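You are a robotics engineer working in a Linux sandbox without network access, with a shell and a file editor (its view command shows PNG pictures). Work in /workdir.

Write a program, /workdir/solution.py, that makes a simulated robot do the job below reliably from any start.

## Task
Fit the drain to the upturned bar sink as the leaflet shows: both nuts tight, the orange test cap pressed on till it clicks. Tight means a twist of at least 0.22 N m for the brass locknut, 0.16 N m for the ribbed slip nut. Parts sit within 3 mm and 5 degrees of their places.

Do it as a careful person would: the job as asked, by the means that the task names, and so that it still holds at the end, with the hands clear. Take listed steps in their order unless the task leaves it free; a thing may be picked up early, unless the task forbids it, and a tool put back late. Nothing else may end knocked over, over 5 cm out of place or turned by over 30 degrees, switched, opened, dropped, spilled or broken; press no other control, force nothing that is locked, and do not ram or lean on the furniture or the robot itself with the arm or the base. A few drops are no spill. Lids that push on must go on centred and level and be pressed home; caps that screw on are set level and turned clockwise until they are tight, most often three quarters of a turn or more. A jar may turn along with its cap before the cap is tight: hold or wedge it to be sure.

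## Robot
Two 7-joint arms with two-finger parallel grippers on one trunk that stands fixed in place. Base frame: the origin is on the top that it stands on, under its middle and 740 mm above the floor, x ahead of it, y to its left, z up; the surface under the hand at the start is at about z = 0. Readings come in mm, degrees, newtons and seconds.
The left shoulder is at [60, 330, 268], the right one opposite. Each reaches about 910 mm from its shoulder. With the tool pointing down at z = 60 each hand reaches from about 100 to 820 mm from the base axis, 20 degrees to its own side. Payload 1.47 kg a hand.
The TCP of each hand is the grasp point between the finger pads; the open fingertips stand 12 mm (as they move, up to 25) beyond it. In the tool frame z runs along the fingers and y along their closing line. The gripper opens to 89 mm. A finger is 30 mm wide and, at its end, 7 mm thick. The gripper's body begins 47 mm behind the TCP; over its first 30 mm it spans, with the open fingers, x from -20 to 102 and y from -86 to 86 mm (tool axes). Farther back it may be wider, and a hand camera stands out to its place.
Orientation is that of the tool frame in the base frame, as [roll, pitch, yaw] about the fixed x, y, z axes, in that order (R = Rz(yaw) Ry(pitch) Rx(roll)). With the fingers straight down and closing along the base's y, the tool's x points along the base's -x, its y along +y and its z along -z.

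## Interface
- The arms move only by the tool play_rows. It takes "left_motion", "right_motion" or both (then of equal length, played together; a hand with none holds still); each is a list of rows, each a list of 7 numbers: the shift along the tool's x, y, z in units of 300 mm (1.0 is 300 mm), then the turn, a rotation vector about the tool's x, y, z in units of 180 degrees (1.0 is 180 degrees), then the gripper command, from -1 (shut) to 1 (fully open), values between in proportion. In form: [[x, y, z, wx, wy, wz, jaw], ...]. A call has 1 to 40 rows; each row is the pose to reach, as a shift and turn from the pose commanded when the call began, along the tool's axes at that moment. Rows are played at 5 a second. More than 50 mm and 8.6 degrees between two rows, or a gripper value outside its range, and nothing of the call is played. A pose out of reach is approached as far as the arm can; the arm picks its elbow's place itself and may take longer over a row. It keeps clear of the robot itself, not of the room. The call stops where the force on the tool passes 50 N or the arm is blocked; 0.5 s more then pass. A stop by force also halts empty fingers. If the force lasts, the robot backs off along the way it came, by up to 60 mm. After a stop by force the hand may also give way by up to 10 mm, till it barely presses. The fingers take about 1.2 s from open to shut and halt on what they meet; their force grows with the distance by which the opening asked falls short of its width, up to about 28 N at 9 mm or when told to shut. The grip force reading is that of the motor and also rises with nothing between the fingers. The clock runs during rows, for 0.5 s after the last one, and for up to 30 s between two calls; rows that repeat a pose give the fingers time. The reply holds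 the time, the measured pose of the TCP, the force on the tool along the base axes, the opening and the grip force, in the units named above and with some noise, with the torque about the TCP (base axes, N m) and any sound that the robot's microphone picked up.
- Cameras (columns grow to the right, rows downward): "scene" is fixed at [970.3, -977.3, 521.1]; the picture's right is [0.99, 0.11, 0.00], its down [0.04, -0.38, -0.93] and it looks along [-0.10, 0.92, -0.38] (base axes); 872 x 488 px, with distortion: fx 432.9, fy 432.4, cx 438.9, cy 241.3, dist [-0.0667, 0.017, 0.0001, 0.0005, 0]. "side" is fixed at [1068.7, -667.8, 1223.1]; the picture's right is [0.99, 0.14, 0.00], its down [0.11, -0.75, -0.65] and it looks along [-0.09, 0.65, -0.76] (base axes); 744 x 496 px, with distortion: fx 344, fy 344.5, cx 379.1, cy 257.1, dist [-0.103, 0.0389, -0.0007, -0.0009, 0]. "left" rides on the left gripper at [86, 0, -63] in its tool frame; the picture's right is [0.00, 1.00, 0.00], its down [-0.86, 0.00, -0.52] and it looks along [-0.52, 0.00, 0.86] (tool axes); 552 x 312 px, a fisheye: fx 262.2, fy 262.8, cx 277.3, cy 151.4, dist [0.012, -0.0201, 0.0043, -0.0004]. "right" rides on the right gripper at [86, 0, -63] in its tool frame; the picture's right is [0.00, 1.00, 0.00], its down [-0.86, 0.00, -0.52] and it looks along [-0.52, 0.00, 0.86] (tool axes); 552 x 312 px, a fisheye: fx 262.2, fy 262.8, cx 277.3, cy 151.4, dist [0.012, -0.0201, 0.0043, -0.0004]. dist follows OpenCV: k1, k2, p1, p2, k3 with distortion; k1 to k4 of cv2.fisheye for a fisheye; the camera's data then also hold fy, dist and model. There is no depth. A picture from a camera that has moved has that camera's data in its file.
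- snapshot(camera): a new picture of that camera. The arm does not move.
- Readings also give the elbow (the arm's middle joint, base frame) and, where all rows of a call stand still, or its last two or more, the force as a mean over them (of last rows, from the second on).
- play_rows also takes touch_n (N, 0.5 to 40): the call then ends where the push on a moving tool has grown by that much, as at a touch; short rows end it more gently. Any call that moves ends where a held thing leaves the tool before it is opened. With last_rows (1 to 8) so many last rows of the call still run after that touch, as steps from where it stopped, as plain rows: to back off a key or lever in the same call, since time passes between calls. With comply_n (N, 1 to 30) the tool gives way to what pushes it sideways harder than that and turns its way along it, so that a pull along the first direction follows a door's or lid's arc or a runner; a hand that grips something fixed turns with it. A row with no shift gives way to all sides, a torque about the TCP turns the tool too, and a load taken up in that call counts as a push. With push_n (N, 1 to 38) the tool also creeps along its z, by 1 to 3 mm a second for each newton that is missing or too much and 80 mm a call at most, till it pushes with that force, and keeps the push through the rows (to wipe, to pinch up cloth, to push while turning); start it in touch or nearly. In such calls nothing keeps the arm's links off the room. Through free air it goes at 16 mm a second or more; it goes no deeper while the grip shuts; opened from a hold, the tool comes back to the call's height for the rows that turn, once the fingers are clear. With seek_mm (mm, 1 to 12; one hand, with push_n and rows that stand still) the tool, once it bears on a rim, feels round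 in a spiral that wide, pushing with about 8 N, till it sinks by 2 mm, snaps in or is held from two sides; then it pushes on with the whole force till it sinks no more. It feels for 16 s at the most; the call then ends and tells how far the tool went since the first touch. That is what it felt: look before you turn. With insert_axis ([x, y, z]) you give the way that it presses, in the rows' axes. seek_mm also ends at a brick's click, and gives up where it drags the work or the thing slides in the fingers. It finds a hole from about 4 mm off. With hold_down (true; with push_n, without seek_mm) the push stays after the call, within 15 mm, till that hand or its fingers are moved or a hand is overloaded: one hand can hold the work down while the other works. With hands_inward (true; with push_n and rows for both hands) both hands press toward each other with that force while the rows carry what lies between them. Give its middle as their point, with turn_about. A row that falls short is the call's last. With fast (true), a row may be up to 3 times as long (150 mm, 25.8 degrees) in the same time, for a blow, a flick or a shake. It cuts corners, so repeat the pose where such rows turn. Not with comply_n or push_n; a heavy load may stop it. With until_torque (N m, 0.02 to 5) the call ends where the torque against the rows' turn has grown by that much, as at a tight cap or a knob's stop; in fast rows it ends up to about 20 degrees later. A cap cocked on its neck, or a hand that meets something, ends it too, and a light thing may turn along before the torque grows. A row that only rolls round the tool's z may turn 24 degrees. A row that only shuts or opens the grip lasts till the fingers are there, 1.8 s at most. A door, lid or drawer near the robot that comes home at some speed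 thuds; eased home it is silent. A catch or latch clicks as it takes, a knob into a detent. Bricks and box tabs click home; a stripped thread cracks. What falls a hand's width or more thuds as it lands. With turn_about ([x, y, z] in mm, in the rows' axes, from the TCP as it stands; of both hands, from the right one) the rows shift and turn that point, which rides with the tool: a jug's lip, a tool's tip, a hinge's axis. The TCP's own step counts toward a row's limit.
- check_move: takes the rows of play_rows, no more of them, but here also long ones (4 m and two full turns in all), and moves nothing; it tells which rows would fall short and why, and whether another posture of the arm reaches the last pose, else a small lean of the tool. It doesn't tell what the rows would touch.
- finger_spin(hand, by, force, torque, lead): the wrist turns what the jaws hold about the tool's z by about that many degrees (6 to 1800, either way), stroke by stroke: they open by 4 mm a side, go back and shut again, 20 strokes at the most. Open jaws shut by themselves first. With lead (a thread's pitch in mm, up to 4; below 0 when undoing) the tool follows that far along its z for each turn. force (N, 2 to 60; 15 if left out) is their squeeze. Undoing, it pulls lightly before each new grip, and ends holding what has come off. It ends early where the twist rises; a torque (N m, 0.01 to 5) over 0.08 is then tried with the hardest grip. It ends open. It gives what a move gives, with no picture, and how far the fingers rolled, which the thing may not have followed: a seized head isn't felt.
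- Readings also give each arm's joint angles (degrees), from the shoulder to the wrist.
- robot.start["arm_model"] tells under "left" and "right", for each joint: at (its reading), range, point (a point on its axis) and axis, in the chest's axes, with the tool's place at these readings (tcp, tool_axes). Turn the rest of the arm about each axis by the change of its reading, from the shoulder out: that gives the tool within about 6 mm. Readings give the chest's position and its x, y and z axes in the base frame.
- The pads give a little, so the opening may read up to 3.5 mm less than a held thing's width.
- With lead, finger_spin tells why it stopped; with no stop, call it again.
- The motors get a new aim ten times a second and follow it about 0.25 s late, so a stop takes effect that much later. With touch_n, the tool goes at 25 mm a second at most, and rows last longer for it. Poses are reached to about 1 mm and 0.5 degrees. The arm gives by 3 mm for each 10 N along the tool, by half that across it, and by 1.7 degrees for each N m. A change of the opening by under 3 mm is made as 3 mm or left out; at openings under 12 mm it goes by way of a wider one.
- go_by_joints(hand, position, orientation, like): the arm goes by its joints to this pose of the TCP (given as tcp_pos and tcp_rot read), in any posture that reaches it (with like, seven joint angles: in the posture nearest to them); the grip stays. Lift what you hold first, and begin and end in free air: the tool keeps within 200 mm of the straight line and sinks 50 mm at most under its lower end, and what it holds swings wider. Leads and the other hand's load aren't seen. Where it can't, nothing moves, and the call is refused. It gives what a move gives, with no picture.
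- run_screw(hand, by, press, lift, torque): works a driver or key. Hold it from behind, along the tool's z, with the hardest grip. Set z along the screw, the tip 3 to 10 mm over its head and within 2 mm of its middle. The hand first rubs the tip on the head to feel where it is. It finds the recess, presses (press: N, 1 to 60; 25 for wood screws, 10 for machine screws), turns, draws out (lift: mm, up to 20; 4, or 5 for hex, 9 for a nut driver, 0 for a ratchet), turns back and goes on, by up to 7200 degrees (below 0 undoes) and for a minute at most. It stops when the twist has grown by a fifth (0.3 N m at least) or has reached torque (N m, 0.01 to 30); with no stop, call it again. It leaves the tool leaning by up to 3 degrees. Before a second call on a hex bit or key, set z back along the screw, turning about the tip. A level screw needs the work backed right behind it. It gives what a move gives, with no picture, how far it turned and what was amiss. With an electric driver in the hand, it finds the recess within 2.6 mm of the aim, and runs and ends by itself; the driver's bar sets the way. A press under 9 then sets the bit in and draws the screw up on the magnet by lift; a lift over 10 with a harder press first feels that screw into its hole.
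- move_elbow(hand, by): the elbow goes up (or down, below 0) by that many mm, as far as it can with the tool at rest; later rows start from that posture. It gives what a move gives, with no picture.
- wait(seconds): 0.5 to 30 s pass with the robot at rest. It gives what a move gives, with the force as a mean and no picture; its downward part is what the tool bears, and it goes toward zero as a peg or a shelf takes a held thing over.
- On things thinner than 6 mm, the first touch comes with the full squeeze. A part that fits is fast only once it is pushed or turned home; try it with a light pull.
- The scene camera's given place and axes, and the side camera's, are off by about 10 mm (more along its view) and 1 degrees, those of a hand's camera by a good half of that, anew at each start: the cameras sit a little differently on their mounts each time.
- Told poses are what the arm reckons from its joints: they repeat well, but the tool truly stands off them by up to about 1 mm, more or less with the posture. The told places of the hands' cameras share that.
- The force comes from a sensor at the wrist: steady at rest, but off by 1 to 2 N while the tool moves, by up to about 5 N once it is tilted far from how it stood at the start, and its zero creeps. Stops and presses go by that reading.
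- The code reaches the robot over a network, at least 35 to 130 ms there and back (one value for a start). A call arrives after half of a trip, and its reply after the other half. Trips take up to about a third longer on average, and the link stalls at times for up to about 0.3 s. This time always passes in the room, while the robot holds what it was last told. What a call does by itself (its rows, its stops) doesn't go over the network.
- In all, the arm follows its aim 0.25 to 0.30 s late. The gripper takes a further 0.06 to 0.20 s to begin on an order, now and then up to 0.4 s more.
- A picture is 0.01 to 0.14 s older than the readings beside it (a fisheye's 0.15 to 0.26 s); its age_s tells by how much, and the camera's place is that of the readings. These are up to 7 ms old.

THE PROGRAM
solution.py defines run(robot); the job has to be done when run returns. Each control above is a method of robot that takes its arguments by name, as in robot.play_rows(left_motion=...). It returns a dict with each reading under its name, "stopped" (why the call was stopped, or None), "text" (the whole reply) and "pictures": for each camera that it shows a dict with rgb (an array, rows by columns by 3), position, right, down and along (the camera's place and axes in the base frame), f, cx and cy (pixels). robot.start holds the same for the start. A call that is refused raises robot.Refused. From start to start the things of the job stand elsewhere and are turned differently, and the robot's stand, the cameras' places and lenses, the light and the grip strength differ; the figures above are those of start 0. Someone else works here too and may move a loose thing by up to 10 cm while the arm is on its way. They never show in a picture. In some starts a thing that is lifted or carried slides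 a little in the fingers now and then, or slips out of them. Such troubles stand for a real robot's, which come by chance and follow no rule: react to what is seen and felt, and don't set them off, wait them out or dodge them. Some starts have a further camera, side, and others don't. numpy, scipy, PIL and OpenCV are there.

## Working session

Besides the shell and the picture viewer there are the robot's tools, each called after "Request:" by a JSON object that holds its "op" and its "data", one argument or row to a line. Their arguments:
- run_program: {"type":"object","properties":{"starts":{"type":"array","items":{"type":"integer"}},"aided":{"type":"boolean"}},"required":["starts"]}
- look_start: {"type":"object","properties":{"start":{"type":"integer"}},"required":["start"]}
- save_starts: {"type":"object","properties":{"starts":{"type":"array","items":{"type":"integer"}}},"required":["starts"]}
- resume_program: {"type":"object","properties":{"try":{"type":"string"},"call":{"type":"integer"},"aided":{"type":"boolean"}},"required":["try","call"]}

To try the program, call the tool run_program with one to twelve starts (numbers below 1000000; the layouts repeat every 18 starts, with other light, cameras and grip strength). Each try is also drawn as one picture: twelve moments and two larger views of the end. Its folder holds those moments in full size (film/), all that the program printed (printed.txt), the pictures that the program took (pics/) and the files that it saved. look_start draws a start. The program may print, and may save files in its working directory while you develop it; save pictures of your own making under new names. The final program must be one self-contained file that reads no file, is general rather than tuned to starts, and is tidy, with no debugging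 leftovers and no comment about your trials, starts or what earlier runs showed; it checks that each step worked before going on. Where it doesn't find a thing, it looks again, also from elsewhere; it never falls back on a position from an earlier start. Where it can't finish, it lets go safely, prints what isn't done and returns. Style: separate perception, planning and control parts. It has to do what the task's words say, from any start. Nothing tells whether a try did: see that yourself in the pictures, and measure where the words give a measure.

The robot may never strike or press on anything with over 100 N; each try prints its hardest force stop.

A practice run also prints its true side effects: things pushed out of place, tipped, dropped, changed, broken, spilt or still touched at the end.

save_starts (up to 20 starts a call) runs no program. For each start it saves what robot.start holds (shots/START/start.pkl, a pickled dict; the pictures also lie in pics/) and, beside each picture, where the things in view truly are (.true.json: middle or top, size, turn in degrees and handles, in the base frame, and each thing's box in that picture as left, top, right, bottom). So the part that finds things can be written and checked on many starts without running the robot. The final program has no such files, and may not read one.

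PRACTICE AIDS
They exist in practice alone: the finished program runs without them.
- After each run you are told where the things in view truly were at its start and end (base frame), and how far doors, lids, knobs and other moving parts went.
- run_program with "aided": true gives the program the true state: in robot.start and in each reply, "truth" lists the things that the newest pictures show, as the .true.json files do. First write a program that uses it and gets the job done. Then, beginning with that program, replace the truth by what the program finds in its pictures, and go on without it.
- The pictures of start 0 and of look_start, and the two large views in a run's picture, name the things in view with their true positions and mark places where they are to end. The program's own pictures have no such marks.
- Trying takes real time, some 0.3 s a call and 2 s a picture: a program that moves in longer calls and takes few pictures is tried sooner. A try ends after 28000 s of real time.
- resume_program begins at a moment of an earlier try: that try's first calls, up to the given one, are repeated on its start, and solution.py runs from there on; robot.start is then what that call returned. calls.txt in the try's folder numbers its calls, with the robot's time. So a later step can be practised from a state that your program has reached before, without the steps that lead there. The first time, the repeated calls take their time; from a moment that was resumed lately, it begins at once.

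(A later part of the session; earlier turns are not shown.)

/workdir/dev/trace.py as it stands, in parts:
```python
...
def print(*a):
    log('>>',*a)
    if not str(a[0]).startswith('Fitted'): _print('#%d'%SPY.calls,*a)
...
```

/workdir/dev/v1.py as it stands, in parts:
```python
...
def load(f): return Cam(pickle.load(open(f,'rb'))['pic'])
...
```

Request:
{"op": "run_program", "data": {
  "starts": [108,109,110,111,112,113,114,115,116,117,118,119],
  "aided": true
}}

```text
start 108: the program ran to its end; ended at 988 s after 642 calls; force stops 0; side effects: none; picture: runs/050_start108/film.png
truly, at the start (base frame, mm): upturned bar sink middle [492.0, 37.0, 70.0], turned -74.0 degrees; rubber gasket middle [609.0, -223.0, 23.0], turned 101.0 degrees; friction ring middle [544.0, -308.0, 22.0], turned 101.0 degrees; tailpiece washer middle [474.0, 485.0, 6.0], turned 35.0 degrees; flanged tailpiece middle [472.0, 310.0, 47.0], turned 163.0 degrees; brass locknut middle [452.0, -255.0, 27.0], turned 101.0 degrees; ribbed slip nut middle [633.0, 443.0, 9.0], turned -54.0 degrees; test cap middle [346.0, 393.0, 10.0], turned -162.0 degrees; leaflet middle [199.0, -36.0, 133.0], turned 90.0 degrees; pipe board middle [490.0, 360.0, 15.0], turned 90.0 degrees
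truly, at the end (base frame, mm): upturned bar sink middle [505.0, 52.0, 70.0], turned -82.0 degrees; rubber gasket middle [506.0, 52.0, 102.0], turned 157.0 degrees; friction ring middle [505.0, 51.0, 105.0], turned -11.0 degrees; tailpiece washer middle [506.0, 52.0, 141.0], turned -131.0 degrees; flanged tailpiece middle [506.0, 52.0, 180.0], turned -149.0 degrees; brass locknut middle [505.0, 52.0, 111.0], turned -173.0 degrees; ribbed slip nut middle [505.0, 52.0, 140.0], turned -113.0 degrees; test cap middle [506.0, 52.0, 212.0], turned 108.0 degrees; pipe board middle [490.0, 360.0, 15.0], turned 90.0 degrees; ring board middle [537.0, -273.0, 11.0], turned 101.0 degrees
#358 Setback: the sink is no longer where it was.
done 7/7, 54 pictures, cpu 67s, wall 1692s

start 109: the program ran to its end; ended at 1784 s after 922 calls; force stops 0; side effects: drain seal on the floor; picture: runs/050_start109/film.png
truly, at the start (base frame, mm): upturned bar sink middle [479.0, 4.0, 70.0], turned -168.0 degrees; rubber gasket middle [583.0, -278.0, 23.0], turned 88.0 degrees; friction ring middle [500.0, -344.0, 22.0], turned 88.0 degrees; tailpiece washer middle [584.0, 227.0, 8.0], turned -32.0 degrees; flanged tailpiece middle [318.0, 363.0, 17.0], turned 88.0 degrees; brass locknut middle [423.0, -271.0, 27.0], turned 88.0 degrees; ribbed slip nut middle [610.0, 446.0, 9.0], turned 179.0 degrees; test cap middle [543.0, 315.0, 19.0], turned 102.0 degrees; leaflet middle [190.0, 51.0, 133.0], turned 88.0 degrees; ring board middle [501.0, -309.0, 11.0], turned 88.0 degrees; pipe board middle [467.0, 308.0, 15.0], turned 96.0 degrees
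truly, at the end (base frame, mm): upturned bar sink middle [478.0, 5.0, 70.0], turned -168.0 degrees; rubber gasket middle [479.0, 5.0, 102.0], turned -176.0 degrees; friction ring middle [477.0, 4.0, 105.0], turned 176.0 degrees; tailpiece washer middle [1228.0, 891.0, -734.0], turned 176.0 degrees; flanged tailpiece middle [318.0, 363.0, 17.0], turned 88.0 degrees; brass locknut middle [478.0, 5.0, 111.0], turned 151.0 degrees; ribbed slip nut middle [610.0, 446.0, 9.0], turned 179.0 degrees; test cap middle [543.0, 315.0, 19.0], turned 102.0 degrees; ring board middle [501.0, -309.0, 11.0], turned 88.0 degrees; pipe board middle [467.0, 308.0, 15.0], turned 96.0 degrees
truly, parts that move: work light head turns from 0 (shut) to 60 (open) degrees: 0 at the start, 0 to 0 on the way, 0 at the end; teal box left front ear turns from 90 (shut) to 0 (open) degrees: 0 at the start, 0 to 0 on the way, 0 at the end; teal box left inner wall turns from 90 (shut) to 0 (open) degrees: 0 at the start, 0 to 0 on the way, 0 at the end; teal box left outer wall turns from 90 (shut) to 0 (open) degrees: 0 at the start, 0 to 0 on the way, 0 at the end; teal box front wall turns from 90 (shut) to 0 (open) degrees: 0 at the start, 0 to 0 on the way, 0 at the end; teal box right front ear turns from 90 (shut) to 0 (open) degrees: 0 at the start, 0 to 0 on the way, 0 at the end; teal box right inner wall turns from 90 (shut) to 0 (open) degrees: 0 at the start, 0 to 0 on the way, 0 at the end; teal box right outer wall turns from 90 (shut) to 0 (open) degrees: 0 at the start, 0 to 0 on the way, 0 at the end
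#293 Setback: the left arm was stopped: stopped (left hand): the held thing left the tool; the commanded pose is now the measured one.
#293 Setback: the tailpiece washer is not in the hand.
#303 Setback: the tailpiece washer is no longer where it was.
#368 Setback: the tailpiece washer was not found.
#413 Setback: the tailpiece washer was not found.
#458 Setback: the tailpiece washer was not found.
#522 Setback: the tailpiece washer was not found.
#567 Setback: the tailpiece washer was not found.
#612 Setback: the tailpiece washer was not found.
#677 Setback: the tailpiece washer was not found.
#722 Setback: the tailpiece washer was not found.
#767 Setback: the tailpiece washer was not found.
#831 Setback: the tailpiece washer was not found.
#874 Setback: the tailpiece washer was not found.
#919 Stopped: the tailpiece washer was not found. Not done: tailpiece washer, tailpiece, slip nut, test cap.
done 3/7, 176 pictures, cpu 650s, wall 2515s

start 110: the program ran to its end; ended at 843 s after 569 calls; force stops 0; side effects: none; picture: runs/050_start110/film.png
truly, at the start (base frame, mm): upturned bar sink middle [493.0, 123.0, 70.0], turned -21.0 degrees; rubber gasket middle [604.0, -173.0, 23.0], turned 96.0 degrees; friction ring middle [532.0, -251.0, 22.0], turned 96.0 degrees; tailpiece washer middle [373.0, 339.0, 6.0], turned 138.0 degrees; flanged tailpiece middle [350.0, 439.0, 38.0], turned -62.0 degrees; brass locknut middle [445.0, -190.0, 27.0], turned 96.0 degrees; ribbed slip nut middle [554.0, 548.0, 9.0], turned 114.0 degrees; test cap middle [634.0, 412.0, 10.0], turned 178.0 degrees; leaflet middle [197.0, 28.0, 133.0], turned 90.0 degrees; ring board middle [528.0, -216.0, 11.0], turned 96.0 degrees
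truly, at the end (base frame, mm): upturned bar sink middle [493.0, 123.0, 70.0], turned -22.0 degrees; rubber gasket middle [493.0, 122.0, 102.0], turned 178.0 degrees; friction ring middle [493.0, 123.0, 105.0], turned 177.0 degrees; tailpiece washer middle [343.0, 389.0, 6.0], turned 137.0 degrees; flanged tailpiece middle [350.0, 439.0, 38.0], turned -62.0 degrees; brass locknut middle [493.0, 123.0, 111.0], turned 21.0 degrees; ribbed slip nut middle [554.0, 548.0, 9.0], turned 114.0 degrees; test cap middle [634.0, 412.0, 10.0], turned 178.0 degrees; pipe board middle [487.0, 420.0, 15.0], turned 85.0 degrees
truly, parts that move: work light head turns from 0 (shut) to 60 (open) degrees: 0 at the start, 0 to 0 on the way, 0 at the end
#289 Setback: the fingers did not close on the tailpiece washer.
#296 Setback: the tailpiece washer is no longer where it was.
#312 Setback: no safe way there was found.
#348 Setback: no safe way there was found.
#365 Setback: no safe way there was found.
#382 Setback: no safe way there was found.
#415 Setback: no safe way there was found.
#429 Setback: no safe way there was found.
#445 Setback: no safe way there was found.
#476 Setback: no safe way there was found.
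#490 Setback: no safe way there was found.
#503 Setback: no safe way there was found.
#536 Setback: no safe way there was found.
#551 Setback: no safe way there was found.
#564 Stopped: no safe way there was found. Not done: tailpiece washer, tailpiece, slip nut, test cap.
done 3/7, 72 pictures, cpu 145s, wall 1191s

start 111: the program ran to its end; ended at 938 s after 569 calls; force stops 0; side effects: none; picture: runs/050_start111/film.png
truly, at the start (base frame, mm): upturned bar sink middle [497.0, 12.0, 70.0], turned 99.0 degrees; rubber gasket middle [543.0, -245.0, 23.0], turned 107.0 degrees; friction ring middle [488.0, -335.0, 22.0], turned 107.0 degrees; tailpiece washer middle [400.0, 307.0, 6.0], turned -47.0 degrees; flanged tailpiece middle [510.0, 258.0, 17.0], turned 162.0 degrees; brass locknut middle [390.0, -292.0, 27.0], turned 107.0 degrees; ribbed slip nut middle [367.0, 418.0, 9.0], turned -86.0 degrees; test cap middle [618.0, 353.0, 16.0], turned 163.0 degrees; leaflet middle [179.0, -22.0, 133.0], turned 95.0 degrees; ring board middle [477.0, -302.0, 11.0], turned 107.0 degrees; pipe board middle [517.0, 399.0, 15.0], turned 80.0 degrees
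truly, at the end (base frame, mm): upturned bar sink middle [498.0, 13.0, 70.0], turned 97.0 degrees; rubber gasket middle [498.0, 12.0, 102.0], turned 104.0 degrees; friction ring middle [498.0, 12.0, 105.0], turned 12.0 degrees; tailpiece washer middle [498.0, 12.0, 141.0], turned -169.0 degrees; flanged tailpiece middle [499.0, 12.0, 180.0], turned 76.0 degrees; brass locknut middle [498.0, 13.0, 111.0], turned -180.0 degrees; ribbed slip nut middle [498.0, 13.0, 140.0], turned -158.0 degrees; test cap middle [499.0, 12.0, 212.0], turned 18.0 degrees; pipe board middle [517.0, 399.0, 15.0], turned 80.0 degrees; ring board middle [477.0, -302.0, 11.0], turned 107.0 degrees
truly, parts that move: work light head turns from 0 (shut) to 60 (open) degrees: 0 at the start, 0 to 0 on the way, 0 at the end
done 7/7, 53 pictures, cpu 72s, wall 1495s

start 112: the program ran to its end; ended at 916 s after 591 calls; force stops 0; side effects: none; picture: runs/050_start112/film.png
truly, at the start (base frame, mm): upturned bar sink middle [420.0, 36.0, 70.0], turned 51.0 degrees; rubber gasket middle [280.0, -229.0, 23.0], turned 45.0 degrees; friction ring middle [174.0, -221.0, 22.0], turned 45.0 degrees; tailpiece washer middle [680.0, 70.0, 6.0], turned -172.0 degrees; flanged tailpiece middle [476.0, 290.0, 17.0], turned -126.0 degrees; brass locknut middle [168.0, -115.0, 27.0], turned 45.0 degrees; ribbed slip nut middle [718.0, 267.0, 15.0], turned -118.0 degrees; test cap middle [588.0, 177.0, 19.0], turned 101.0 degrees; leaflet middle [281.0, 324.0, 133.0], turned 46.0 degrees; pipe board middle [618.0, 230.0, 15.0], turned 47.0 degrees; ring board middle [199.0, -196.0, 11.0], turned 45.0 degrees
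truly, at the end (base frame, mm): upturned bar sink middle [420.0, 36.0, 70.0], turned 47.0 degrees; rubber gasket middle [419.0, 36.0, 102.0], turned 175.0 degrees; friction ring middle [419.0, 35.0, 105.0], turned -5.0 degrees; tailpiece washer middle [420.0, 36.0, 141.0], turned 157.0 degrees; flanged tailpiece middle [420.0, 35.0, 180.0], turned -76.0 degrees; brass locknut middle [420.0, 36.0, 111.0], turned -27.0 degrees; ribbed slip nut middle [420.0, 36.0, 140.0], turned -71.0 degrees; test cap middle [420.0, 35.0, 212.0], turned 115.0 degrees; pipe board middle [618.0, 230.0, 15.0], turned 47.0 degrees; leaflet middle [281.0, 324.0, 133.0], turned 46.0 degrees
#108 Setback: the rubber gasket is hung up.
done 7/7, 62 pictures, cpu 73s, wall 1501s

start 113: the program ran to its end; ended at 916 s after 581 calls; force stops 0; side effects: none; picture: runs/050_start113/film.png
truly, at the start (base frame, mm): upturned bar sink middle [512.0, 29.0, 70.0], turned 161.0 degrees; rubber gasket middle [559.0, -259.0, 23.0], turned 82.0 degrees; friction ring middle [470.0, -317.0, 22.0], turned 82.0 degrees; tailpiece washer middle [386.0, 319.0, 11.0], turned 130.0 degrees; flanged tailpiece middle [549.0, 218.0, 17.0], turned -5.0 degrees; brass locknut middle [401.0, -237.0, 27.0], turned 82.0 degrees; ribbed slip nut middle [635.0, 463.0, 9.0], turned 164.0 degrees; test cap middle [467.0, 263.0, 16.0], turned -70.0 degrees; leaflet middle [192.0, 26.0, 133.0], turned 89.0 degrees; pipe board middle [490.0, 360.0, 15.0], turned 90.0 degrees; ring board middle [475.0, -283.0, 11.0], turned 82.0 degrees
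truly, at the end (base frame, mm): upturned bar sink middle [509.0, 30.0, 70.0], turned 157.0 degrees; rubber gasket middle [508.0, 30.0, 102.0], turned 61.0 degrees; friction ring middle [508.0, 30.0, 105.0], turned -7.0 degrees; tailpiece washer middle [510.0, 30.0, 141.0], turned 73.0 degrees; flanged tailpiece middle [510.0, 30.0, 180.0], turned -34.0 degrees; brass locknut middle [509.0, 30.0, 111.0], turned 131.0 degrees; ribbed slip nut middle [509.0, 30.0, 140.0], turned -176.0 degrees; test cap middle [510.0, 30.0, 212.0], turned -114.0 degrees; pipe board middle [490.0, 360.0, 15.0], turned 90.0 degrees; ring board middle [475.0, -283.0, 11.0], turned 82.0 degrees
done 7/7, 58 pictures, cpu 78s, wall 1511s

start 114: the program ran to its end; ended at 953 s after 580 calls; force stops 0; side effects: none; picture: runs/050_start114/film.png
truly, at the start (base frame, mm): upturned bar sink middle [479.0, 42.0, 70.0], turned 86.0 degrees; rubber gasket middle [589.0, -205.0, 23.0], turned 98.0 degrees; friction ring middle [519.0, -285.0, 22.0], turned 98.0 degrees; tailpiece washer middle [503.0, 228.0, 6.0], turned 54.0 degrees; flanged tailpiece middle [557.0, 467.0, 38.0], turned 13.0 degrees; brass locknut middle [431.0, -227.0, 27.0], turned 98.0 degrees; ribbed slip nut middle [350.0, 413.0, 9.0], turned 178.0 degrees; test cap middle [528.0, 395.0, 19.0], turned 75.0 degrees; leaflet middle [187.0, -16.0, 133.0], turned 91.0 degrees; ring board middle [515.0, -251.0, 11.0], turned 98.0 degrees; pipe board middle [490.0, 360.0, 15.0], turned 90.0 degrees
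truly, at the end (base frame, mm): upturned bar sink middle [478.0, 39.0, 70.0], turned 85.0 degrees; rubber gasket middle [478.0, 40.0, 102.0], turned 170.0 degrees; friction ring middle [478.0, 38.0, 105.0], turned 179.0 degrees; tailpiece washer middle [478.0, 39.0, 141.0], turned 102.0 degrees; flanged tailpiece middle [478.0, 39.0, 180.0], turned 102.0 degrees; brass locknut middle [478.0, 39.0, 111.0], turned -158.0 degrees; ribbed slip nut middle [478.0, 39.0, 140.0], turned -164.0 degrees; test cap middle [478.0, 39.0, 212.0], turned 59.0 degrees; pipe board middle [490.0, 360.0, 15.0], turned 90.0 degrees; ring board middle [515.0, -251.0, 11.0], turned 98.0 degrees
#345 Setback: the tailpiece is no longer where it was.
#391 Setback: the slip nut is no longer where it was.
done 7/7, 57 pictures, cpu 87s, wall 1517s

start 115: the program ran to its end; ended at 893 s after 572 calls; force stops 0; side effects: none; picture: runs/050_start115/film.png
truly, at the start (base frame, mm): upturned bar sink middle [516.0, 9.0, 70.0], turned 91.0 degrees; rubber gasket middle [569.0, -235.0, 23.0], turned 101.0 degrees; friction ring middle [504.0, -320.0, 22.0], turned 101.0 degrees; tailpiece washer middle [349.0, 229.0, 6.0], turned 169.0 degrees; flanged tailpiece middle [426.0, 484.0, 17.0], turned 168.0 degrees; brass locknut middle [412.0, -267.0, 27.0], turned 101.0 degrees; ribbed slip nut middle [606.0, 267.0, 13.0], turned 97.0 degrees; test cap middle [632.0, 356.0, 10.0], turned 92.0 degrees; leaflet middle [212.0, -58.0, 133.0], turned 84.0 degrees
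truly, at the end (base frame, mm): upturned bar sink middle [517.0, 6.0, 70.0], turned 90.0 degrees; rubber gasket middle [517.0, 7.0, 102.0], turned -8.0 degrees; friction ring middle [517.0, 6.0, 105.0], turned 178.0 degrees; tailpiece washer middle [518.0, 7.0, 141.0], turned 107.0 degrees; flanged tailpiece middle [517.0, 6.0, 180.0], turned 45.0 degrees; brass locknut middle [517.0, 6.0, 111.0], turned -160.0 degrees; ribbed slip nut middle [517.0, 6.0, 140.0], turned -98.0 degrees; test cap middle [517.0, 6.0, 212.0], turned -88.0 degrees; pipe board middle [490.0, 359.0, 15.0], turned 90.0 degrees; ring board middle [497.0, -285.0, 11.0], turned 101.0 degrees
done 7/7, 52 pictures, cpu 61s, wall 1524s

start 116: the program ran to its end; ended at 1427 s after 961 calls; force stops 0; side effects: none; picture: runs/050_start116/film.png
truly, at the start (base frame, mm): upturned bar sink middle [498.0, 78.0, 70.0], turned -107.0 degrees; rubber gasket middle [569.0, -175.0, 23.0], turned 87.0 degrees; friction ring middle [485.0, -240.0, 22.0], turned 87.0 degrees; tailpiece washer middle [496.0, 395.0, 15.0], turned -85.0 degrees; flanged tailpiece middle [350.0, 403.0, 17.0], turned 85.0 degrees; brass locknut middle [410.0, -166.0, 27.0], turned 87.0 degrees; ribbed slip nut middle [349.0, 296.0, 9.0], turned -27.0 degrees; test cap middle [632.0, 343.0, 10.0], turned -113.0 degrees; leaflet middle [215.0, -10.0, 133.0], turned 90.0 degrees; ring board middle [487.0, -205.0, 11.0], turned 87.0 degrees; pipe board middle [490.0, 360.0, 15.0], turned 90.0 degrees
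truly, at the end (base frame, mm): upturned bar sink middle [496.0, 78.0, 70.0], turned -111.0 degrees; rubber gasket middle [495.0, 79.0, 102.0], turned 178.0 degrees; friction ring middle [496.0, 78.0, 105.0], turned 170.0 degrees; tailpiece washer middle [497.0, 78.0, 141.0], turned -13.0 degrees; flanged tailpiece middle [496.0, 78.0, 180.0], turned 146.0 degrees; brass locknut middle [496.0, 78.0, 111.0], turned 151.0 degrees; ribbed slip nut middle [496.0, 78.0, 140.0], turned -115.0 degrees; test cap middle [496.0, 78.0, 212.0], turned -68.0 degrees; pipe board middle [490.0, 360.0, 15.0], turned 90.0 degrees
truly, parts that move: work light head turns from 0 (shut) to 60 (open) degrees: 0 at the start, 0 to 0 on the way, 0 at the end
#385 Setback: the tailpiece washer did not go on.
#446 Setback: the tailpiece washer cannot be lowered as it is held.
#523 Setback: the tailpiece washer did not go on.
CONTACT 641 ['the left upper arm leant on something, up to 77 N', 'stopped (left hand): the arm was blocked; the commanded pose is now the measured one']
#641 Setback: the left arm was stopped: stopped (left hand): the arm was blocked; the commanded pose is now the measured one.
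done 7/7, 81 pictures, cpu 125s, wall 2200s

start 117: the program ran to its end; ended at 1175 s after 696 calls; force stops 0; side effects: none; picture: runs/050_start117/film.png
truly, at the start (base frame, mm): upturned bar sink middle [497.0, 30.0, 70.0], turned 165.0 degrees; rubber gasket middle [579.0, -245.0, 23.0], turned 108.0 degrees; friction ring middle [525.0, -336.0, 22.0], turned 108.0 degrees; tailpiece washer middle [624.0, 468.0, 6.0], turned -16.0 degrees; flanged tailpiece middle [393.0, 527.0, 17.0], turned 24.0 degrees; brass locknut middle [427.0, -295.0, 27.0], turned 108.0 degrees; ribbed slip nut middle [529.0, 482.0, 18.0], turned -94.0 degrees; test cap middle [494.0, 262.0, 10.0], turned -30.0 degrees; leaflet middle [197.0, -42.0, 133.0], turned 87.0 degrees; ring board middle [514.0, -303.0, 11.0], turned 108.0 degrees
truly, at the end (base frame, mm): upturned bar sink middle [497.0, 31.0, 70.0], turned 165.0 degrees; rubber gasket middle [494.0, 35.0, 131.0], turned 67.0 degrees; friction ring middle [525.0, -336.0, 22.0], turned 108.0 degrees; tailpiece washer middle [624.0, 468.0, 6.0], turned -16.0 degrees; flanged tailpiece middle [393.0, 527.0, 17.0], turned 24.0 degrees; brass locknut middle [427.0, -295.0, 27.0], turned 108.0 degrees; ribbed slip nut middle [529.0, 482.0, 18.0], turned -94.0 degrees; test cap middle [494.0, 262.0, 10.0], turned -30.0 degrees; pipe board middle [509.0, 399.0, 15.0], turned 94.0 degrees; ring board middle [514.0, -303.0, 11.0], turned 108.0 degrees
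truly, parts that move: work light head turns from 0 (shut) to 60 (open) degrees: 0 at the start, 0 to 0 on the way, 0 at the end
#109 Setback: the right arm was stopped: stopped in row 3 (right hand): the held thing left the tool; the commanded pose is now the measured one.
#109 Setback: the rubber gasket is not in the hand.
#170 Setback: the rubber gasket is not seen on the spigot.
#240 Setback: the rubber gasket is not seen on the spigot.
#306 Setback: the rubber gasket is no longer where it was.
#361 Setback: the rubber gasket was not found.
#401 Setback: no safe way there was found.
#401 Setback: no safe way there was found.
#401 Setback: no safe way there was found.
#465 Setback: the rubber gasket was not found.
#511 Setback: the rubber gasket is no longer where it was.
#514 Setback: the left arm was stopped: stopped (right hand): the arm was blocked; the commanded pose is now the measured one.
#589 Setback: the rubber gasket was not found.
#643 Setback: the rubber gasket was not found.
#694 Stopped: the rubber gasket was not found. Not done: rubber gasket, friction ring, locknut, tailpiece washer, tailpiece, slip nut, test cap.
done 0/7, 120 pictures, cpu 361s, wall 1608s

start 118: the program ran to its end; ended at 939 s after 578 calls; force stops 0; side effects: none; picture: runs/050_start118/film.png
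truly, at the start (base frame, mm): upturned bar sink middle [476.0, 30.0, 70.0], turned 104.0 degrees; rubber gasket middle [590.0, -233.0, 23.0], turned 103.0 degrees; friction ring middle [528.0, -319.0, 22.0], turned 103.0 degrees; tailpiece washer middle [376.0, 274.0, 6.0], turned 117.0 degrees; flanged tailpiece middle [419.0, 507.0, 18.0], turned 3.0 degrees; brass locknut middle [434.0, -269.0, 27.0], turned 103.0 degrees; ribbed slip nut middle [623.0, 234.0, 9.0], turned 1.0 degrees; test cap middle [554.0, 492.0, 10.0], turned -22.0 degrees; pipe board middle [490.0, 360.0, 15.0], turned 90.0 degrees; leaflet middle [170.0, -30.0, 133.0], turned 87.0 degrees
truly, at the end (base frame, mm): upturned bar sink middle [473.0, 29.0, 70.0], turned 103.0 degrees; rubber gasket middle [473.0, 30.0, 102.0], turned 171.0 degrees; friction ring middle [472.0, 29.0, 105.0], turned 178.0 degrees; tailpiece washer middle [473.0, 29.0, 141.0], turned -34.0 degrees; flanged tailpiece middle [473.0, 29.0, 180.0], turned 82.0 degrees; brass locknut middle [473.0, 29.0, 111.0], turned -164.0 degrees; ribbed slip nut middle [473.0, 29.0, 140.0], turned -83.0 degrees; test cap middle [473.0, 29.0, 212.0], turned -111.0 degrees; pipe board middle [490.0, 360.0, 15.0], turned 90.0 degrees; ring board middle [520.0, -285.0, 11.0], turned 103.0 degrees
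done 7/7, 53 pictures, cpu 72s, wall 1561s

start 119: the program ran to its end; ended at 1484 s after 1021 calls; force stops 0; side effects: none; picture: runs/050_start119/film.png
truly, at the start (base frame, mm): upturned bar sink middle [491.0, 17.0, 70.0], turned 74.0 degrees; rubber gasket middle [629.0, -254.0, 23.0], turned 90.0 degrees; friction ring middle [550.0, -325.0, 22.0], turned 90.0 degrees; tailpiece washer middle [543.0, 307.0, 15.0], turned 160.0 degrees; flanged tailpiece middle [440.0, 341.0, 47.0], turned 84.0 degrees; brass locknut middle [469.0, -255.0, 27.0], turned 90.0 degrees; ribbed slip nut middle [533.0, 378.0, 18.0], turned -106.0 degrees; test cap middle [364.0, 303.0, 16.0], turned 105.0 degrees; leaflet middle [193.0, -4.0, 133.0], turned 85.0 degrees; pipe board middle [486.0, 320.0, 15.0], turned 68.0 degrees; ring board middle [549.0, -290.0, 11.0], turned 90.0 degrees
truly, at the end (base frame, mm): upturned bar sink middle [494.0, 18.0, 70.0], turned 72.0 degrees; rubber gasket middle [493.0, 18.0, 102.0], turned 177.0 degrees; friction ring middle [494.0, 18.0, 105.0], turned -4.0 degrees; tailpiece washer middle [494.0, 18.0, 141.0], turned -119.0 degrees; flanged tailpiece middle [494.0, 18.0, 180.0], turned 126.0 degrees; brass locknut middle [494.0, 18.0, 111.0], turned -163.0 degrees; ribbed slip nut middle [494.0, 18.0, 140.0], turned 161.0 degrees; test cap middle [494.0, 18.0, 212.0], turned 70.0 degrees; ring board middle [549.0, -290.0, 11.0], turned 90.0 degrees; pipe board middle [486.0, 320.0, 15.0], turned 68.0 degrees
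truly, parts that move: work light head turns from 0 (shut) to 60 (open) degrees: 0 at the start, 0 to 0 on the way, 0 at the end
#291 Setback: the fingers did not close on the tailpiece washer.
#296 Setback: the tailpiece washer is no longer where it was.
#362 Setback: the tailpiece is no longer where it was.
#495 Setback: the tailpiece did not go on.
#567 Setback: the tailpiece did not go on.
#567 The hands could not be put away: no safe way there was found.
#603 Setback: the tailpiece cannot be lowered as it is held.
done 7/7, 76 pictures, cpu 127s, wall 2531s
```

```bash
cd /workdir; for r in 109 110 119; do echo == $r; grep -B7 -A3 -m1 ">> Setback" runs/050_start$r/log.txt | cut -c1-170; done
```

```text
== 109
#279 p29 420s look_closer [584.7 225.7   8.1] t8.2 y0 
#279 p29 420s nearby_grasp opt c8 [587.6 224.6  29.3] t171.8 y-55 
#281 p29 426s feel False left [587.7 224.7  29.8] F[ 0.2 -0.3 -0.2] w52.8 short 0.5 
#286 p30 431s sight_held tailpiece washer from [-0.  -0.  21.9] ax0.2 to [ 0.   0.  22.2] t179.6 y-55 s=1.44 ax0.4 | err [ 0.6 -0.2  0.7] t8 
#291 p30 441s park True right 
#293 p30 446s    stopped go_by_joints stopped (left hand): the held thing left the tool; the commanded pose is now the measured one
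#293 p30 446s    text go_by_joints ['heard: thud', 'stopped (left hand): the held thing left the tool; the commanded pose is now the measured one']
#293 p30 446s >> Setback: the left arm was stopped: stopped (left hand): the held thing left the tool; the commanded pose is now the measured one.
#293 p30 446s >> Setback: the tailpiece washer is not in the hand.
#294 p30 448s    text go_by_joints ['heard: thud']
#294 p30 448s start left c3/0 q[-155  -27  115   92   44   60  -50] [641.2 581.7 304.3] t156.0 y0 
== 110
#275 p28 422s sight_again tailpiece washer [372.6 337.3   6.2] t0.0 y0 s=1.34| err [-0.4 -1.7  0.2] t0 y138.0 
#275 p28 422s look_closer [372.6 337.3   6.2] t0.0 y0 
#275 p28 422s nearby_grasp opt c21 [368.6 335.   28.2] t168.0 y-150 
#281 p29 428s sight_again tailpiece washer [372.5 337.6   6.2] t0.0 y0 s=1.38| err [-0.5 -1.4  0.2] t0 y138.0 
#281 p29 428s look_closer [372.5 337.5   6.2] t0.0 y0 
#281 p29 428s nearby_grasp opt c21 [368.5 335.2  28.2] t168.0 y-150 
#286 p29 437s feel False right [368.4 335.1  28.6] F[-0.6 -0.7  0.5] w52.9 short 0.6 
#289 p29 442s >> Setback: the fingers did not close on the tailpiece washer.
#292 p29 446s park True left 
#294 p29 448s start right c71/61 q[  73   48   -8   65   -2   58 -141] [368.5 335.2  28.2] t168.0 y-150 
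#296 p30 449s sight_again tailpiece washer [386.4 347.2  15.2] t0.0 y0 s=0.17| err [ 43.4 -41.8   9.2] t0 y137.0 
== 119
#278 p30 418s sight_again tailpiece washer [542.  306.   15.2] t0.0 y0 s=1.31| err [-1.  -1.   0.2] t0 y160.0 
#278 p30 418s look_closer [542.  306.   15.2] t0.0 y0 
#278 p30 418s nearby_grasp opt c0 [542.  306.   36.6] t180.0 y53 
#283 p31 423s sight_again tailpiece washer [542.7 306.8  15.2] t0.0 y0 s=1.29| err [-0.3 -0.2  0.2] t0 y160.0 
#283 p31 423s look_closer [542.6 306.6  15.2] t0.0 y0 
#283 p31 423s nearby_grasp opt c0 [542.6 306.6  36.6] t180.0 y53 
#288 p31 432s feel False left [542.  306.8  36.3] F[-0.1 -0.2  0.1] w53.1 short 0.6 
#291 p31 436s >> Setback: the fingers did not close on the tailpiece washer.
#294 p31 441s start left c32/29 q[-143  -27  138  100   20   73   -4] [547.2 307.3  37.2] t168.0 y8 
#296 p32 442s sight_again tailpiece washer [536.3 330.3  15.2] t0.0 y0 s=0.10| err [ 42.3 -10.7   0.2] t0 y160.0 
#296 p32 442s note_loose  cap[365 299  20]19  nut[534 380  13]6 iece[440 343  40]2 
```

```bash
cd /workdir; cat > dev/calls.py <<'EOF'
# calls.py RUN FROM TO hand
import sys,pickle,numpy as np
np.set_printoptions(precision=1,suppress=True,linewidth=200)
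f=open(f'/workdir/runs/{sys.argv[1]}/calls.pkl','rb'); a,b=int(sys.argv[2]),int(sys.argv[3]); h=sys.argv[4]
while True:
    try: n,name,k,r=pickle.load(f)
    except EOFError: break
    if a<=n<=b and name!='snapshot':
        m=k.get(h+'_motion')
        print(n,name[:5],len(m) if m else '','%.1fs'%r['time'],r[h+'_tcp_pos'],'w',r[h+'_width'],'g',r[h+'_finger_force'],'F',r[h+'_ft_force'],np.round(r[h+'_joint angles']).astype(int) if len(sys.argv)>5 else '',[l[:60] for l in r['text'].split('\n') if l.startswith(('heard','stopped'))] or '')
EOF
python dev/calls.py 050_start110 285 289 right; python dev/calls.py 050_start119 287 291 left;  python dev/calls.py 050_start109 281 294 left q; grep -h -B1 "did not close" runs/037_start96/log.txt runs/037_start104/log.txt | cut -c1-150
```

```text
285 play_ 1 433.2s [359.5, 329.6, 77.5] w 52.9 g 0.0 F [-0.6, -0.7, 0.4]  
286 play_ 17 437.2s [368.4, 335.1, 28.6] w 52.9 g 0.1 F [-0.6, -0.7, 0.5]  
287 play_ 1 438.8s [369.0, 335.3, 29.8] w 0.0 g 22.6 F [0.0, -1.5, 3.1]  
288 play_ 1 440.4s [369.0, 334.6, 28.2] w 52.9 g 0.1 F [-0.7, -0.5, 0.6]  
289 play_ 2 441.6s [360.1, 329.4, 77.5] w 52.9 g 0.0 F [-0.8, -0.4, 0.4]  
287 play_ 1 427.8s [542.7, 307.1, 86.9] w 53.1 g 0.1 F [0.3, 0.0, -0.2]  
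288 play_ 17 431.8s [542.0, 306.8, 36.3] w 53.1 g 0.1 F [-0.1, -0.2, 0.1]  
289 play_ 1 433.4s [542.1, 306.7, 36.3] w 0.0 g 15.5 F [-0.1, 0.0, 0.2]  
290 play_ 1 435.1s [542.1, 306.7, 36.3] w 53.6 g 0.0 F [0.3, 0.0, 0.1]  
291 play_ 3 436.3s [542.4, 307.2, 86.4] w 53.6 g 0.1 F [0.3, -0.3, 0.0]  
281 play_ 17 425.8s [587.7, 224.7, 29.8] w 52.8 g 0.1 F [0.2, -0.3, -0.2] [-142  -38  149  103   22   54  -57] 
282 play_ 1 427.2s [587.9, 225.1, 29.5] w 37.6 g 27.4 F [0.2, -0.1, 0.2] [-142  -38  149  102   22   54  -57] 
283 play_ 4 428.6s [587.6, 224.0, 54.3] w 37.6 g 28.1 F [0.0, -0.1, -0.4] [-140  -36  148  102   20   56  -57] 
284 play_ 3 429.8s [594.2, 222.4, 104.3] w 37.6 g 0.5 F [0.1, -0.3, -0.3] [-140  -32  146   99   18   63  -55] 
285 wait  430.9s [594.3, 222.6, 104.2] w 37.6 g 27.9 F [0.3, -0.2, -0.4] [-140  -32  146   99   18   63  -55] 
287 go_by  434.8s [594.3, 222.4, 104.2] w 37.6 g 27.4 F [0.2, -0.1, -0.6] [-140  -32  146   99   18   63  -55] 
288 go_by  437.1s [594.3, 222.5, 104.2] w 37.6 g 27.7 F [0.2, -0.1, -0.4] [-140  -32  146   99   18   63  -55] 
289 go_by  438.4s [594.3, 222.5, 104.2] w 37.6 g 28.4 F [0.1, -0.3, -0.5] [-140  -32  146   99   18   63  -55] 
290 go_by  439.7s [594.3, 222.5, 104.2] w 37.6 g 27.9 F [0.1, -0.2, -0.5] [-140  -32  146   99   18   63  -55] 
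291 go_by  440.9s [594.3, 222.4, 104.2] w 37.6 g 27.4 F [0.1, -0.1, -0.4] [-140  -32  146   99   18   63  -55] 
292 go_by  444.6s [666.1, 509.0, 339.4] w 36.8 g 27.8 F [-0.2, -0.3, -0.2] [-140  -33  108   84   27   64  -70] 
293 go_by  445.8s [644.3, 581.7, 443.4] w 0.0 g 20.5 F [3.9, -7.3, -4.2] [-140  -33   96   79   29   64  -74] ['heard: thud', 'stopped (left hand): the held thing left the tool; the comma']
294 go_by  447.5s [641.1, 581.6, 304.9] w 0.0 g 20.6 F [-0.1, 0.0, -0.3] [-153  -29  112   92   46   61  -51] ['heard: thud']
#261 p29 384s feel False left [503.9 228.   26.7] F[-0.2  0.3 -0.3] w53.6 short 0.4 
#264 p29 389s >> Setback: the fingers did not close on the tailpiece washer.
--
#257 p30 388s feel False left [353.7 471.3  29. ] F[ 0.4  0.2 -0.3] w53.5 short 0.7 
#260 p30 392s >> Setback: the fingers did not close on the tailpiece washer.
```

```bash
cd /workdir; python dev/sum.py 050_start108 050_start11[1-5] 050_start118 | cut -c1-230; awk '$1>="#270" && $1<="#330"' runs/050_start116/log.txt | grep -v "advance" | awk 'length($1)==4' | cut -c1-160 | head -32; grep -B6 -A1 "leant" runs/050_start116/log.txt | cut -c1-170
```

```text
== 050_start108
   #358 p36 520s sight_stack [501.8 44.5 140. ] t0.0 y16 s=0.22| err [-4.2 -6.5 -0. ] t0 y-81.0
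   #358 p36 520s >> Setback: the sink is no longer where it was.
   T1446(.31 .62 .54) rel0.16 T1449(.01 .59 .56) rel0.18 T1454(.27 .78 .64) rel0.30 T1441(.23 .29 .27) rel0.16 T1449(.32 .57 .43) rel0.34 | min again 1.30 held 1.42 stack 0.22 on_stack 1.43 rod 13.00 | end #642 p54 988s
== 050_start111
   #108 p13 164s    REFUSED go_by_joints it found no way there; nothing moved
   #339 p38 512s sight_held tailpiece from [18.8 -0. 22.9] ax-52.8 to [17.3 0.1 27.3] t115.1 y84 s=1.49 ax-51.6 | err [-2.5 -0.1 2.2] t10
   p17:tamp T1464(.26 .71 .51) rel0.44 p40:swing p41:swing T1439(.22 .57 .56) rel0.44 | min again 1.29 held 1.13 stack 0.44 on_stack 1.37 rod 12.00 | end #569 p53 938s
== 050_start112
   #108 p18 138s >> Setback: the rubber gasket is hung up.
   #197 p28 260s sight_held locknut from [ 0.3 1.6 14.8] ax-0.8 to [ 2.2 1.2 14.4] t178.6 y67 s=1.71 ax-1.4 | err [ 2.1 1.5 -1.3] t0
   #197 p28 260s sight_stack [421.5 34. 140. ] t0.0 y49 s=0.60| err [ 1.5 -2. 0. ] t0 y51.0
   #208 p29 275s sight_stack [421.1 33.9 140. ] t0.0 y49 s=0.57| err [ 2.1 -2.1 0. ] t0 y51.0
   #208 p29 275s sight_on_stack locknut [421.3 33.9 120.8] t0.3 y-68 s=1.65| err [ 2.3 -2.1 0.8] t0 y-22.0
   #284 p34 410s sight_held tailpiece washer from [ 0.4 -0. 22.6] ax11.8 to [ 0.3 1.6 23.2] t166.9 y62 s=1.37 ax12.9 | err [-0.7 2.2 0.9] t0
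   #288 p35 415s sight_held tailpiece washer from [ 0.3 1.6 23.2] ax12.9 to [ 0.3 1.4 24.2] t165.4 y62 s=1.43 ax14.4 | err [-0.2 2.6 0.8] t1
   #296 p36 425s sight_stack [422.3 33.4 140. ] t0.0 y49 s=0.46| err [ 2.3 -1.6 0. ] t0 y49.0
   #384 p48 553s sight_stack [418.2 32.7 140. ] t0.0 y49 s=0.56| err [-1.8 -2.3 0. ] t0 y49.0
   #384 p48 553s sight_on_stack tailpiece [418.2 32.7 179.3] t0.6 y-90 s=1.44| err [-1.8 -2.3 -0.7] t0 y-73.0
   #394 p49 569s sight_again slip nut [719.4 269.3 17.6] t10.2 y-0 s=1.71| err [1.4 2.3 2.6] t15 y-118.0
   p18:tamp p19:tamp T1444(.24 .82 .43) rel0.47 p39:examine p46:probes1 p47:probes4 p51:swing T1437(.27 .32 .31) rel0.26 | min again 1.22 held 1.37 stack 0.46 on_stack 1.44 | end #591 p62 916s
== 050_start113
   #250 p27 369s    REFUSED go_by_joints it found no way there; nothing moved
   #252 p27 371s    REFUSED go_by_joints it found no way there; nothing moved
   #299 p34 434s sight_on_stack tailpiece washer [510. 30.3 141.6] t0.9 y-65 s=1.40| err [-2. 0.3 0.6] t0 y75.0
   #316 p36 463s sight_again tailpiece [548.8 218.8 19.7] t88.7 y174 s=1.41| err [-0.2 0.8 2.7] t92 y-5.0
   #385 p45 568s sight_stack [512.7 28.9 140. ] t0.0 y71 s=0.51| err [ 1.7 -2.1 0. ] t0 y158.0
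   T1468(.39 .67 .48) rel0.43 p29:examine p36:examine T1440(.29 .32 .26) rel0.24 | min again 1.17 held 1.08 stack 0.42 on_stack 1.18 | end #581 p58 916s
== 050_start114
   #307 p32 472s    REFUSED go_by_joints it found no way there; nothing moved
   #328 p34 505s    REFUSED go_by_joints it found no way there; nothing moved
   #345 p36 533s sight_again tailpiece [539.9 456.6 26.4] t92.4 y-27 s=0.40| err [-17.1 -10.4 -11.6] t0 y13.0
   #345 p36 533s >> Setback: the tailpiece is no longer where it was.
   #391 p44 609s sight_again slip nut [356.3 434. 18.1] t0.0 y-0 s=0.17| err [-12.7 -43. 9.1] t0 y179.0
   #391 p44 609s >> Setback: the slip nut is no longer where it was.
   p17:tamp T1440(.39 .58 .46) rel0.43 p30:swing p45:swing T1439(.25 .74 .71) rel0.70 | min again 0.17 held 1.38 stack 0.49 on_stack 1.45 | end #580 p57 953s
== 050_start115
   #284 p34 416s sight_again tailpiece [424. 484.1 17.4] t92.4 y175 s=1.46| err [-2. 0.1 0.4] t92 y168.0
   T1442(.32 .64 .59) rel0.40 p34:examine T1439(.29 .29 .27) rel0.21 T1444(.22 .69 .68) rel0.56 | min again 1.22 held 1.12 stack 0.48 on_stack 1.46 | end #572 p52 893s
== 050_start118
   #294 p33 454s sight_again tailpiece [418.2 500.5 17.4] t92.4 y174 s=1.20| err [-0.8 -6.5 -0.6] t92 y3.0
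   T1448(.11 .44 .69) rel0.30 p35:examine T1439(.28 .29 .27) rel0.24 | min again 1.20 held 1.10 stack 0.45 on_stack 1.41 | end #578 p53 939s
#270 p27 404s twist 0.00 
#271 p27 406s twist 0.00 
#271 p27 406s twist_released 0.61 
#276 p28 412s sight_stack [496.5  80.  140. ] t0.0 y74 s=0.64| err [-0.5  1.  -0. ] t0 y-111.0 
#276 p28 412s sight_on_stack locknut [496.5  80.1 111.4] t0.2 y106 s=1.64| err [-0.5  1.1  0.4] t0 y152.0 
#276 p28 412s screw_down True 
#276 p28 412s >> Fitted: locknut.
#278 p28 416s start left c15/6 q[-120  -19  108  126   23   51  -26] [519.5 397.6 131.4] t180.0 y0 
#280 p29 417s sight_again tailpiece washer [497.2 395.8  15.2] t0.0 y3 s=1.29| err [1.2 0.8 0.2] t0 y-85.0 
#280 p29 417s look_closer [497.2 395.8  15.2] t0.0 y3 
#283 p29 425s start left c16/14 q[-114  -26  104  123   18   59  115] [498.7 394.3 134.1] t168.0 y135 
#285 p30 426s sight_again tailpiece washer [497.  396.2  15.2] t0.0 y3 s=1.34| err [1.  1.2 0.2] t0 y-85.0 
#285 p30 426s look_closer [497.1 396.1  15.2] t0.0 y3 
#285 p30 426s examine None 
#286 p30 429s start left c12/11 q[-122  -27  112  114   19   66  130] [501.1 393.7  37.2] t168.0 y150 
#289 p31 432s sight_again tailpiece washer [497.1 396.4  15.2] t0.0 y0 s=1.29| err [1.1 1.4 0.2] t0 y-85.0 
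#289 p31 432s look_closer [497.1 396.4  15.2] t0.0 y0 
#289 p31 432s nearby_grasp opt c0 [497.1 396.4  36.6] t180.0 y150 
#292 p32 436s sight_again tailpiece washer [496.9 396.2  15.3] t0.0 y-0 s=1.25| err [0.9 1.2 0.3] t0 y-85.0 
#292 p32 436s look_closer [497.  396.3  15.2] t0.0 y-0 
#292 p32 436s nearby_grasp opt c0 [497.  396.3  36.6] t180.0 y150 
#294 p32 442s feel False left [496.9 396.   36.9] F[-0.4  0.1  0.1] w52.8 short 0.4 
#299 p33 447s sight_held tailpiece washer from [ 0.1 -0.  21.7] ax0.0 to [ 0.1 -0.4 22. ] t179.5 y150 s=1.41 ax0.5 | err [-0.5  1.2  0.3] t0 
#304 p33 457s park True right 
#314 p33 478s start left c84/0 q[-165   -7 -164  109   -3   65  152] [497.  80. 161.] t179.5 y120 
#316 p34 479s sight_held tailpiece washer from [ 0.1 -0.4 22. ] ax0.5 to [ 0.1 -0.5 17.9] t174.0 y149 s=1.32 ax5.9 | err [-2.3  0.3  3.4] t0 
#316 p34 479s sight_stack [497.8  79.6 140. ] t0.0 y74 s=0.67| err [0.8 0.6 0. ] t0 y-111.0 
#323 p34 488s feel True left [499.6  78.1 164.3] F[0.  0.3 0.8] w36.3 short 7.5 
#324 p34 489s lower False 
#327 p35 491s sight_held tailpiece washer from [ 0.1 -0.5 17.9] ax5.9 to [ 0.4 -0.4 16.5] t177.8 y150 s=1.45 ax2.1 | err [-1.8  0.3  2.3] t6 
#632 p60 889s sight_again tailpiece [349.6 402.9  17.4] t92.4 y-2 s=1.47| err [-0.4 -0.1  0.4] t92 y85.0 
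#632 p60 889s look_closer [349.9 402.9  17.3] t92.4 y-1 
#632 p60 889s nearby_grasp opt c48 [340.5 403.9  30.1] t142.4 y174 
#634 p60 895s feel False left [340.7 403.5  30.2] F[-0.6  0.8  0.1] w46.8 short 0.5 
#639 p61 900s sight_held tailpiece from [-15.2  -0.    4.5] ax43.7 to [-15.4  -0.5   4.2] t49.5 y179 s=1.61 ax43.4 | err [-0.1  0.5 -0.3] t92 
#641 p61 914s    stopped go_by_joints stopped (left hand): the arm was blocked; the commanded pose is now the measured one
#641 p61 914s    text go_by_joints ['the left upper arm leant on something, up to 77 N', 'stopped (left hand): the arm was blocked; the commanded pose is now the measured
#641 p61 914s >> Setback: the left arm was stopped: stopped (left hand): the arm was blocked; the commanded pose is now the measured one.
```

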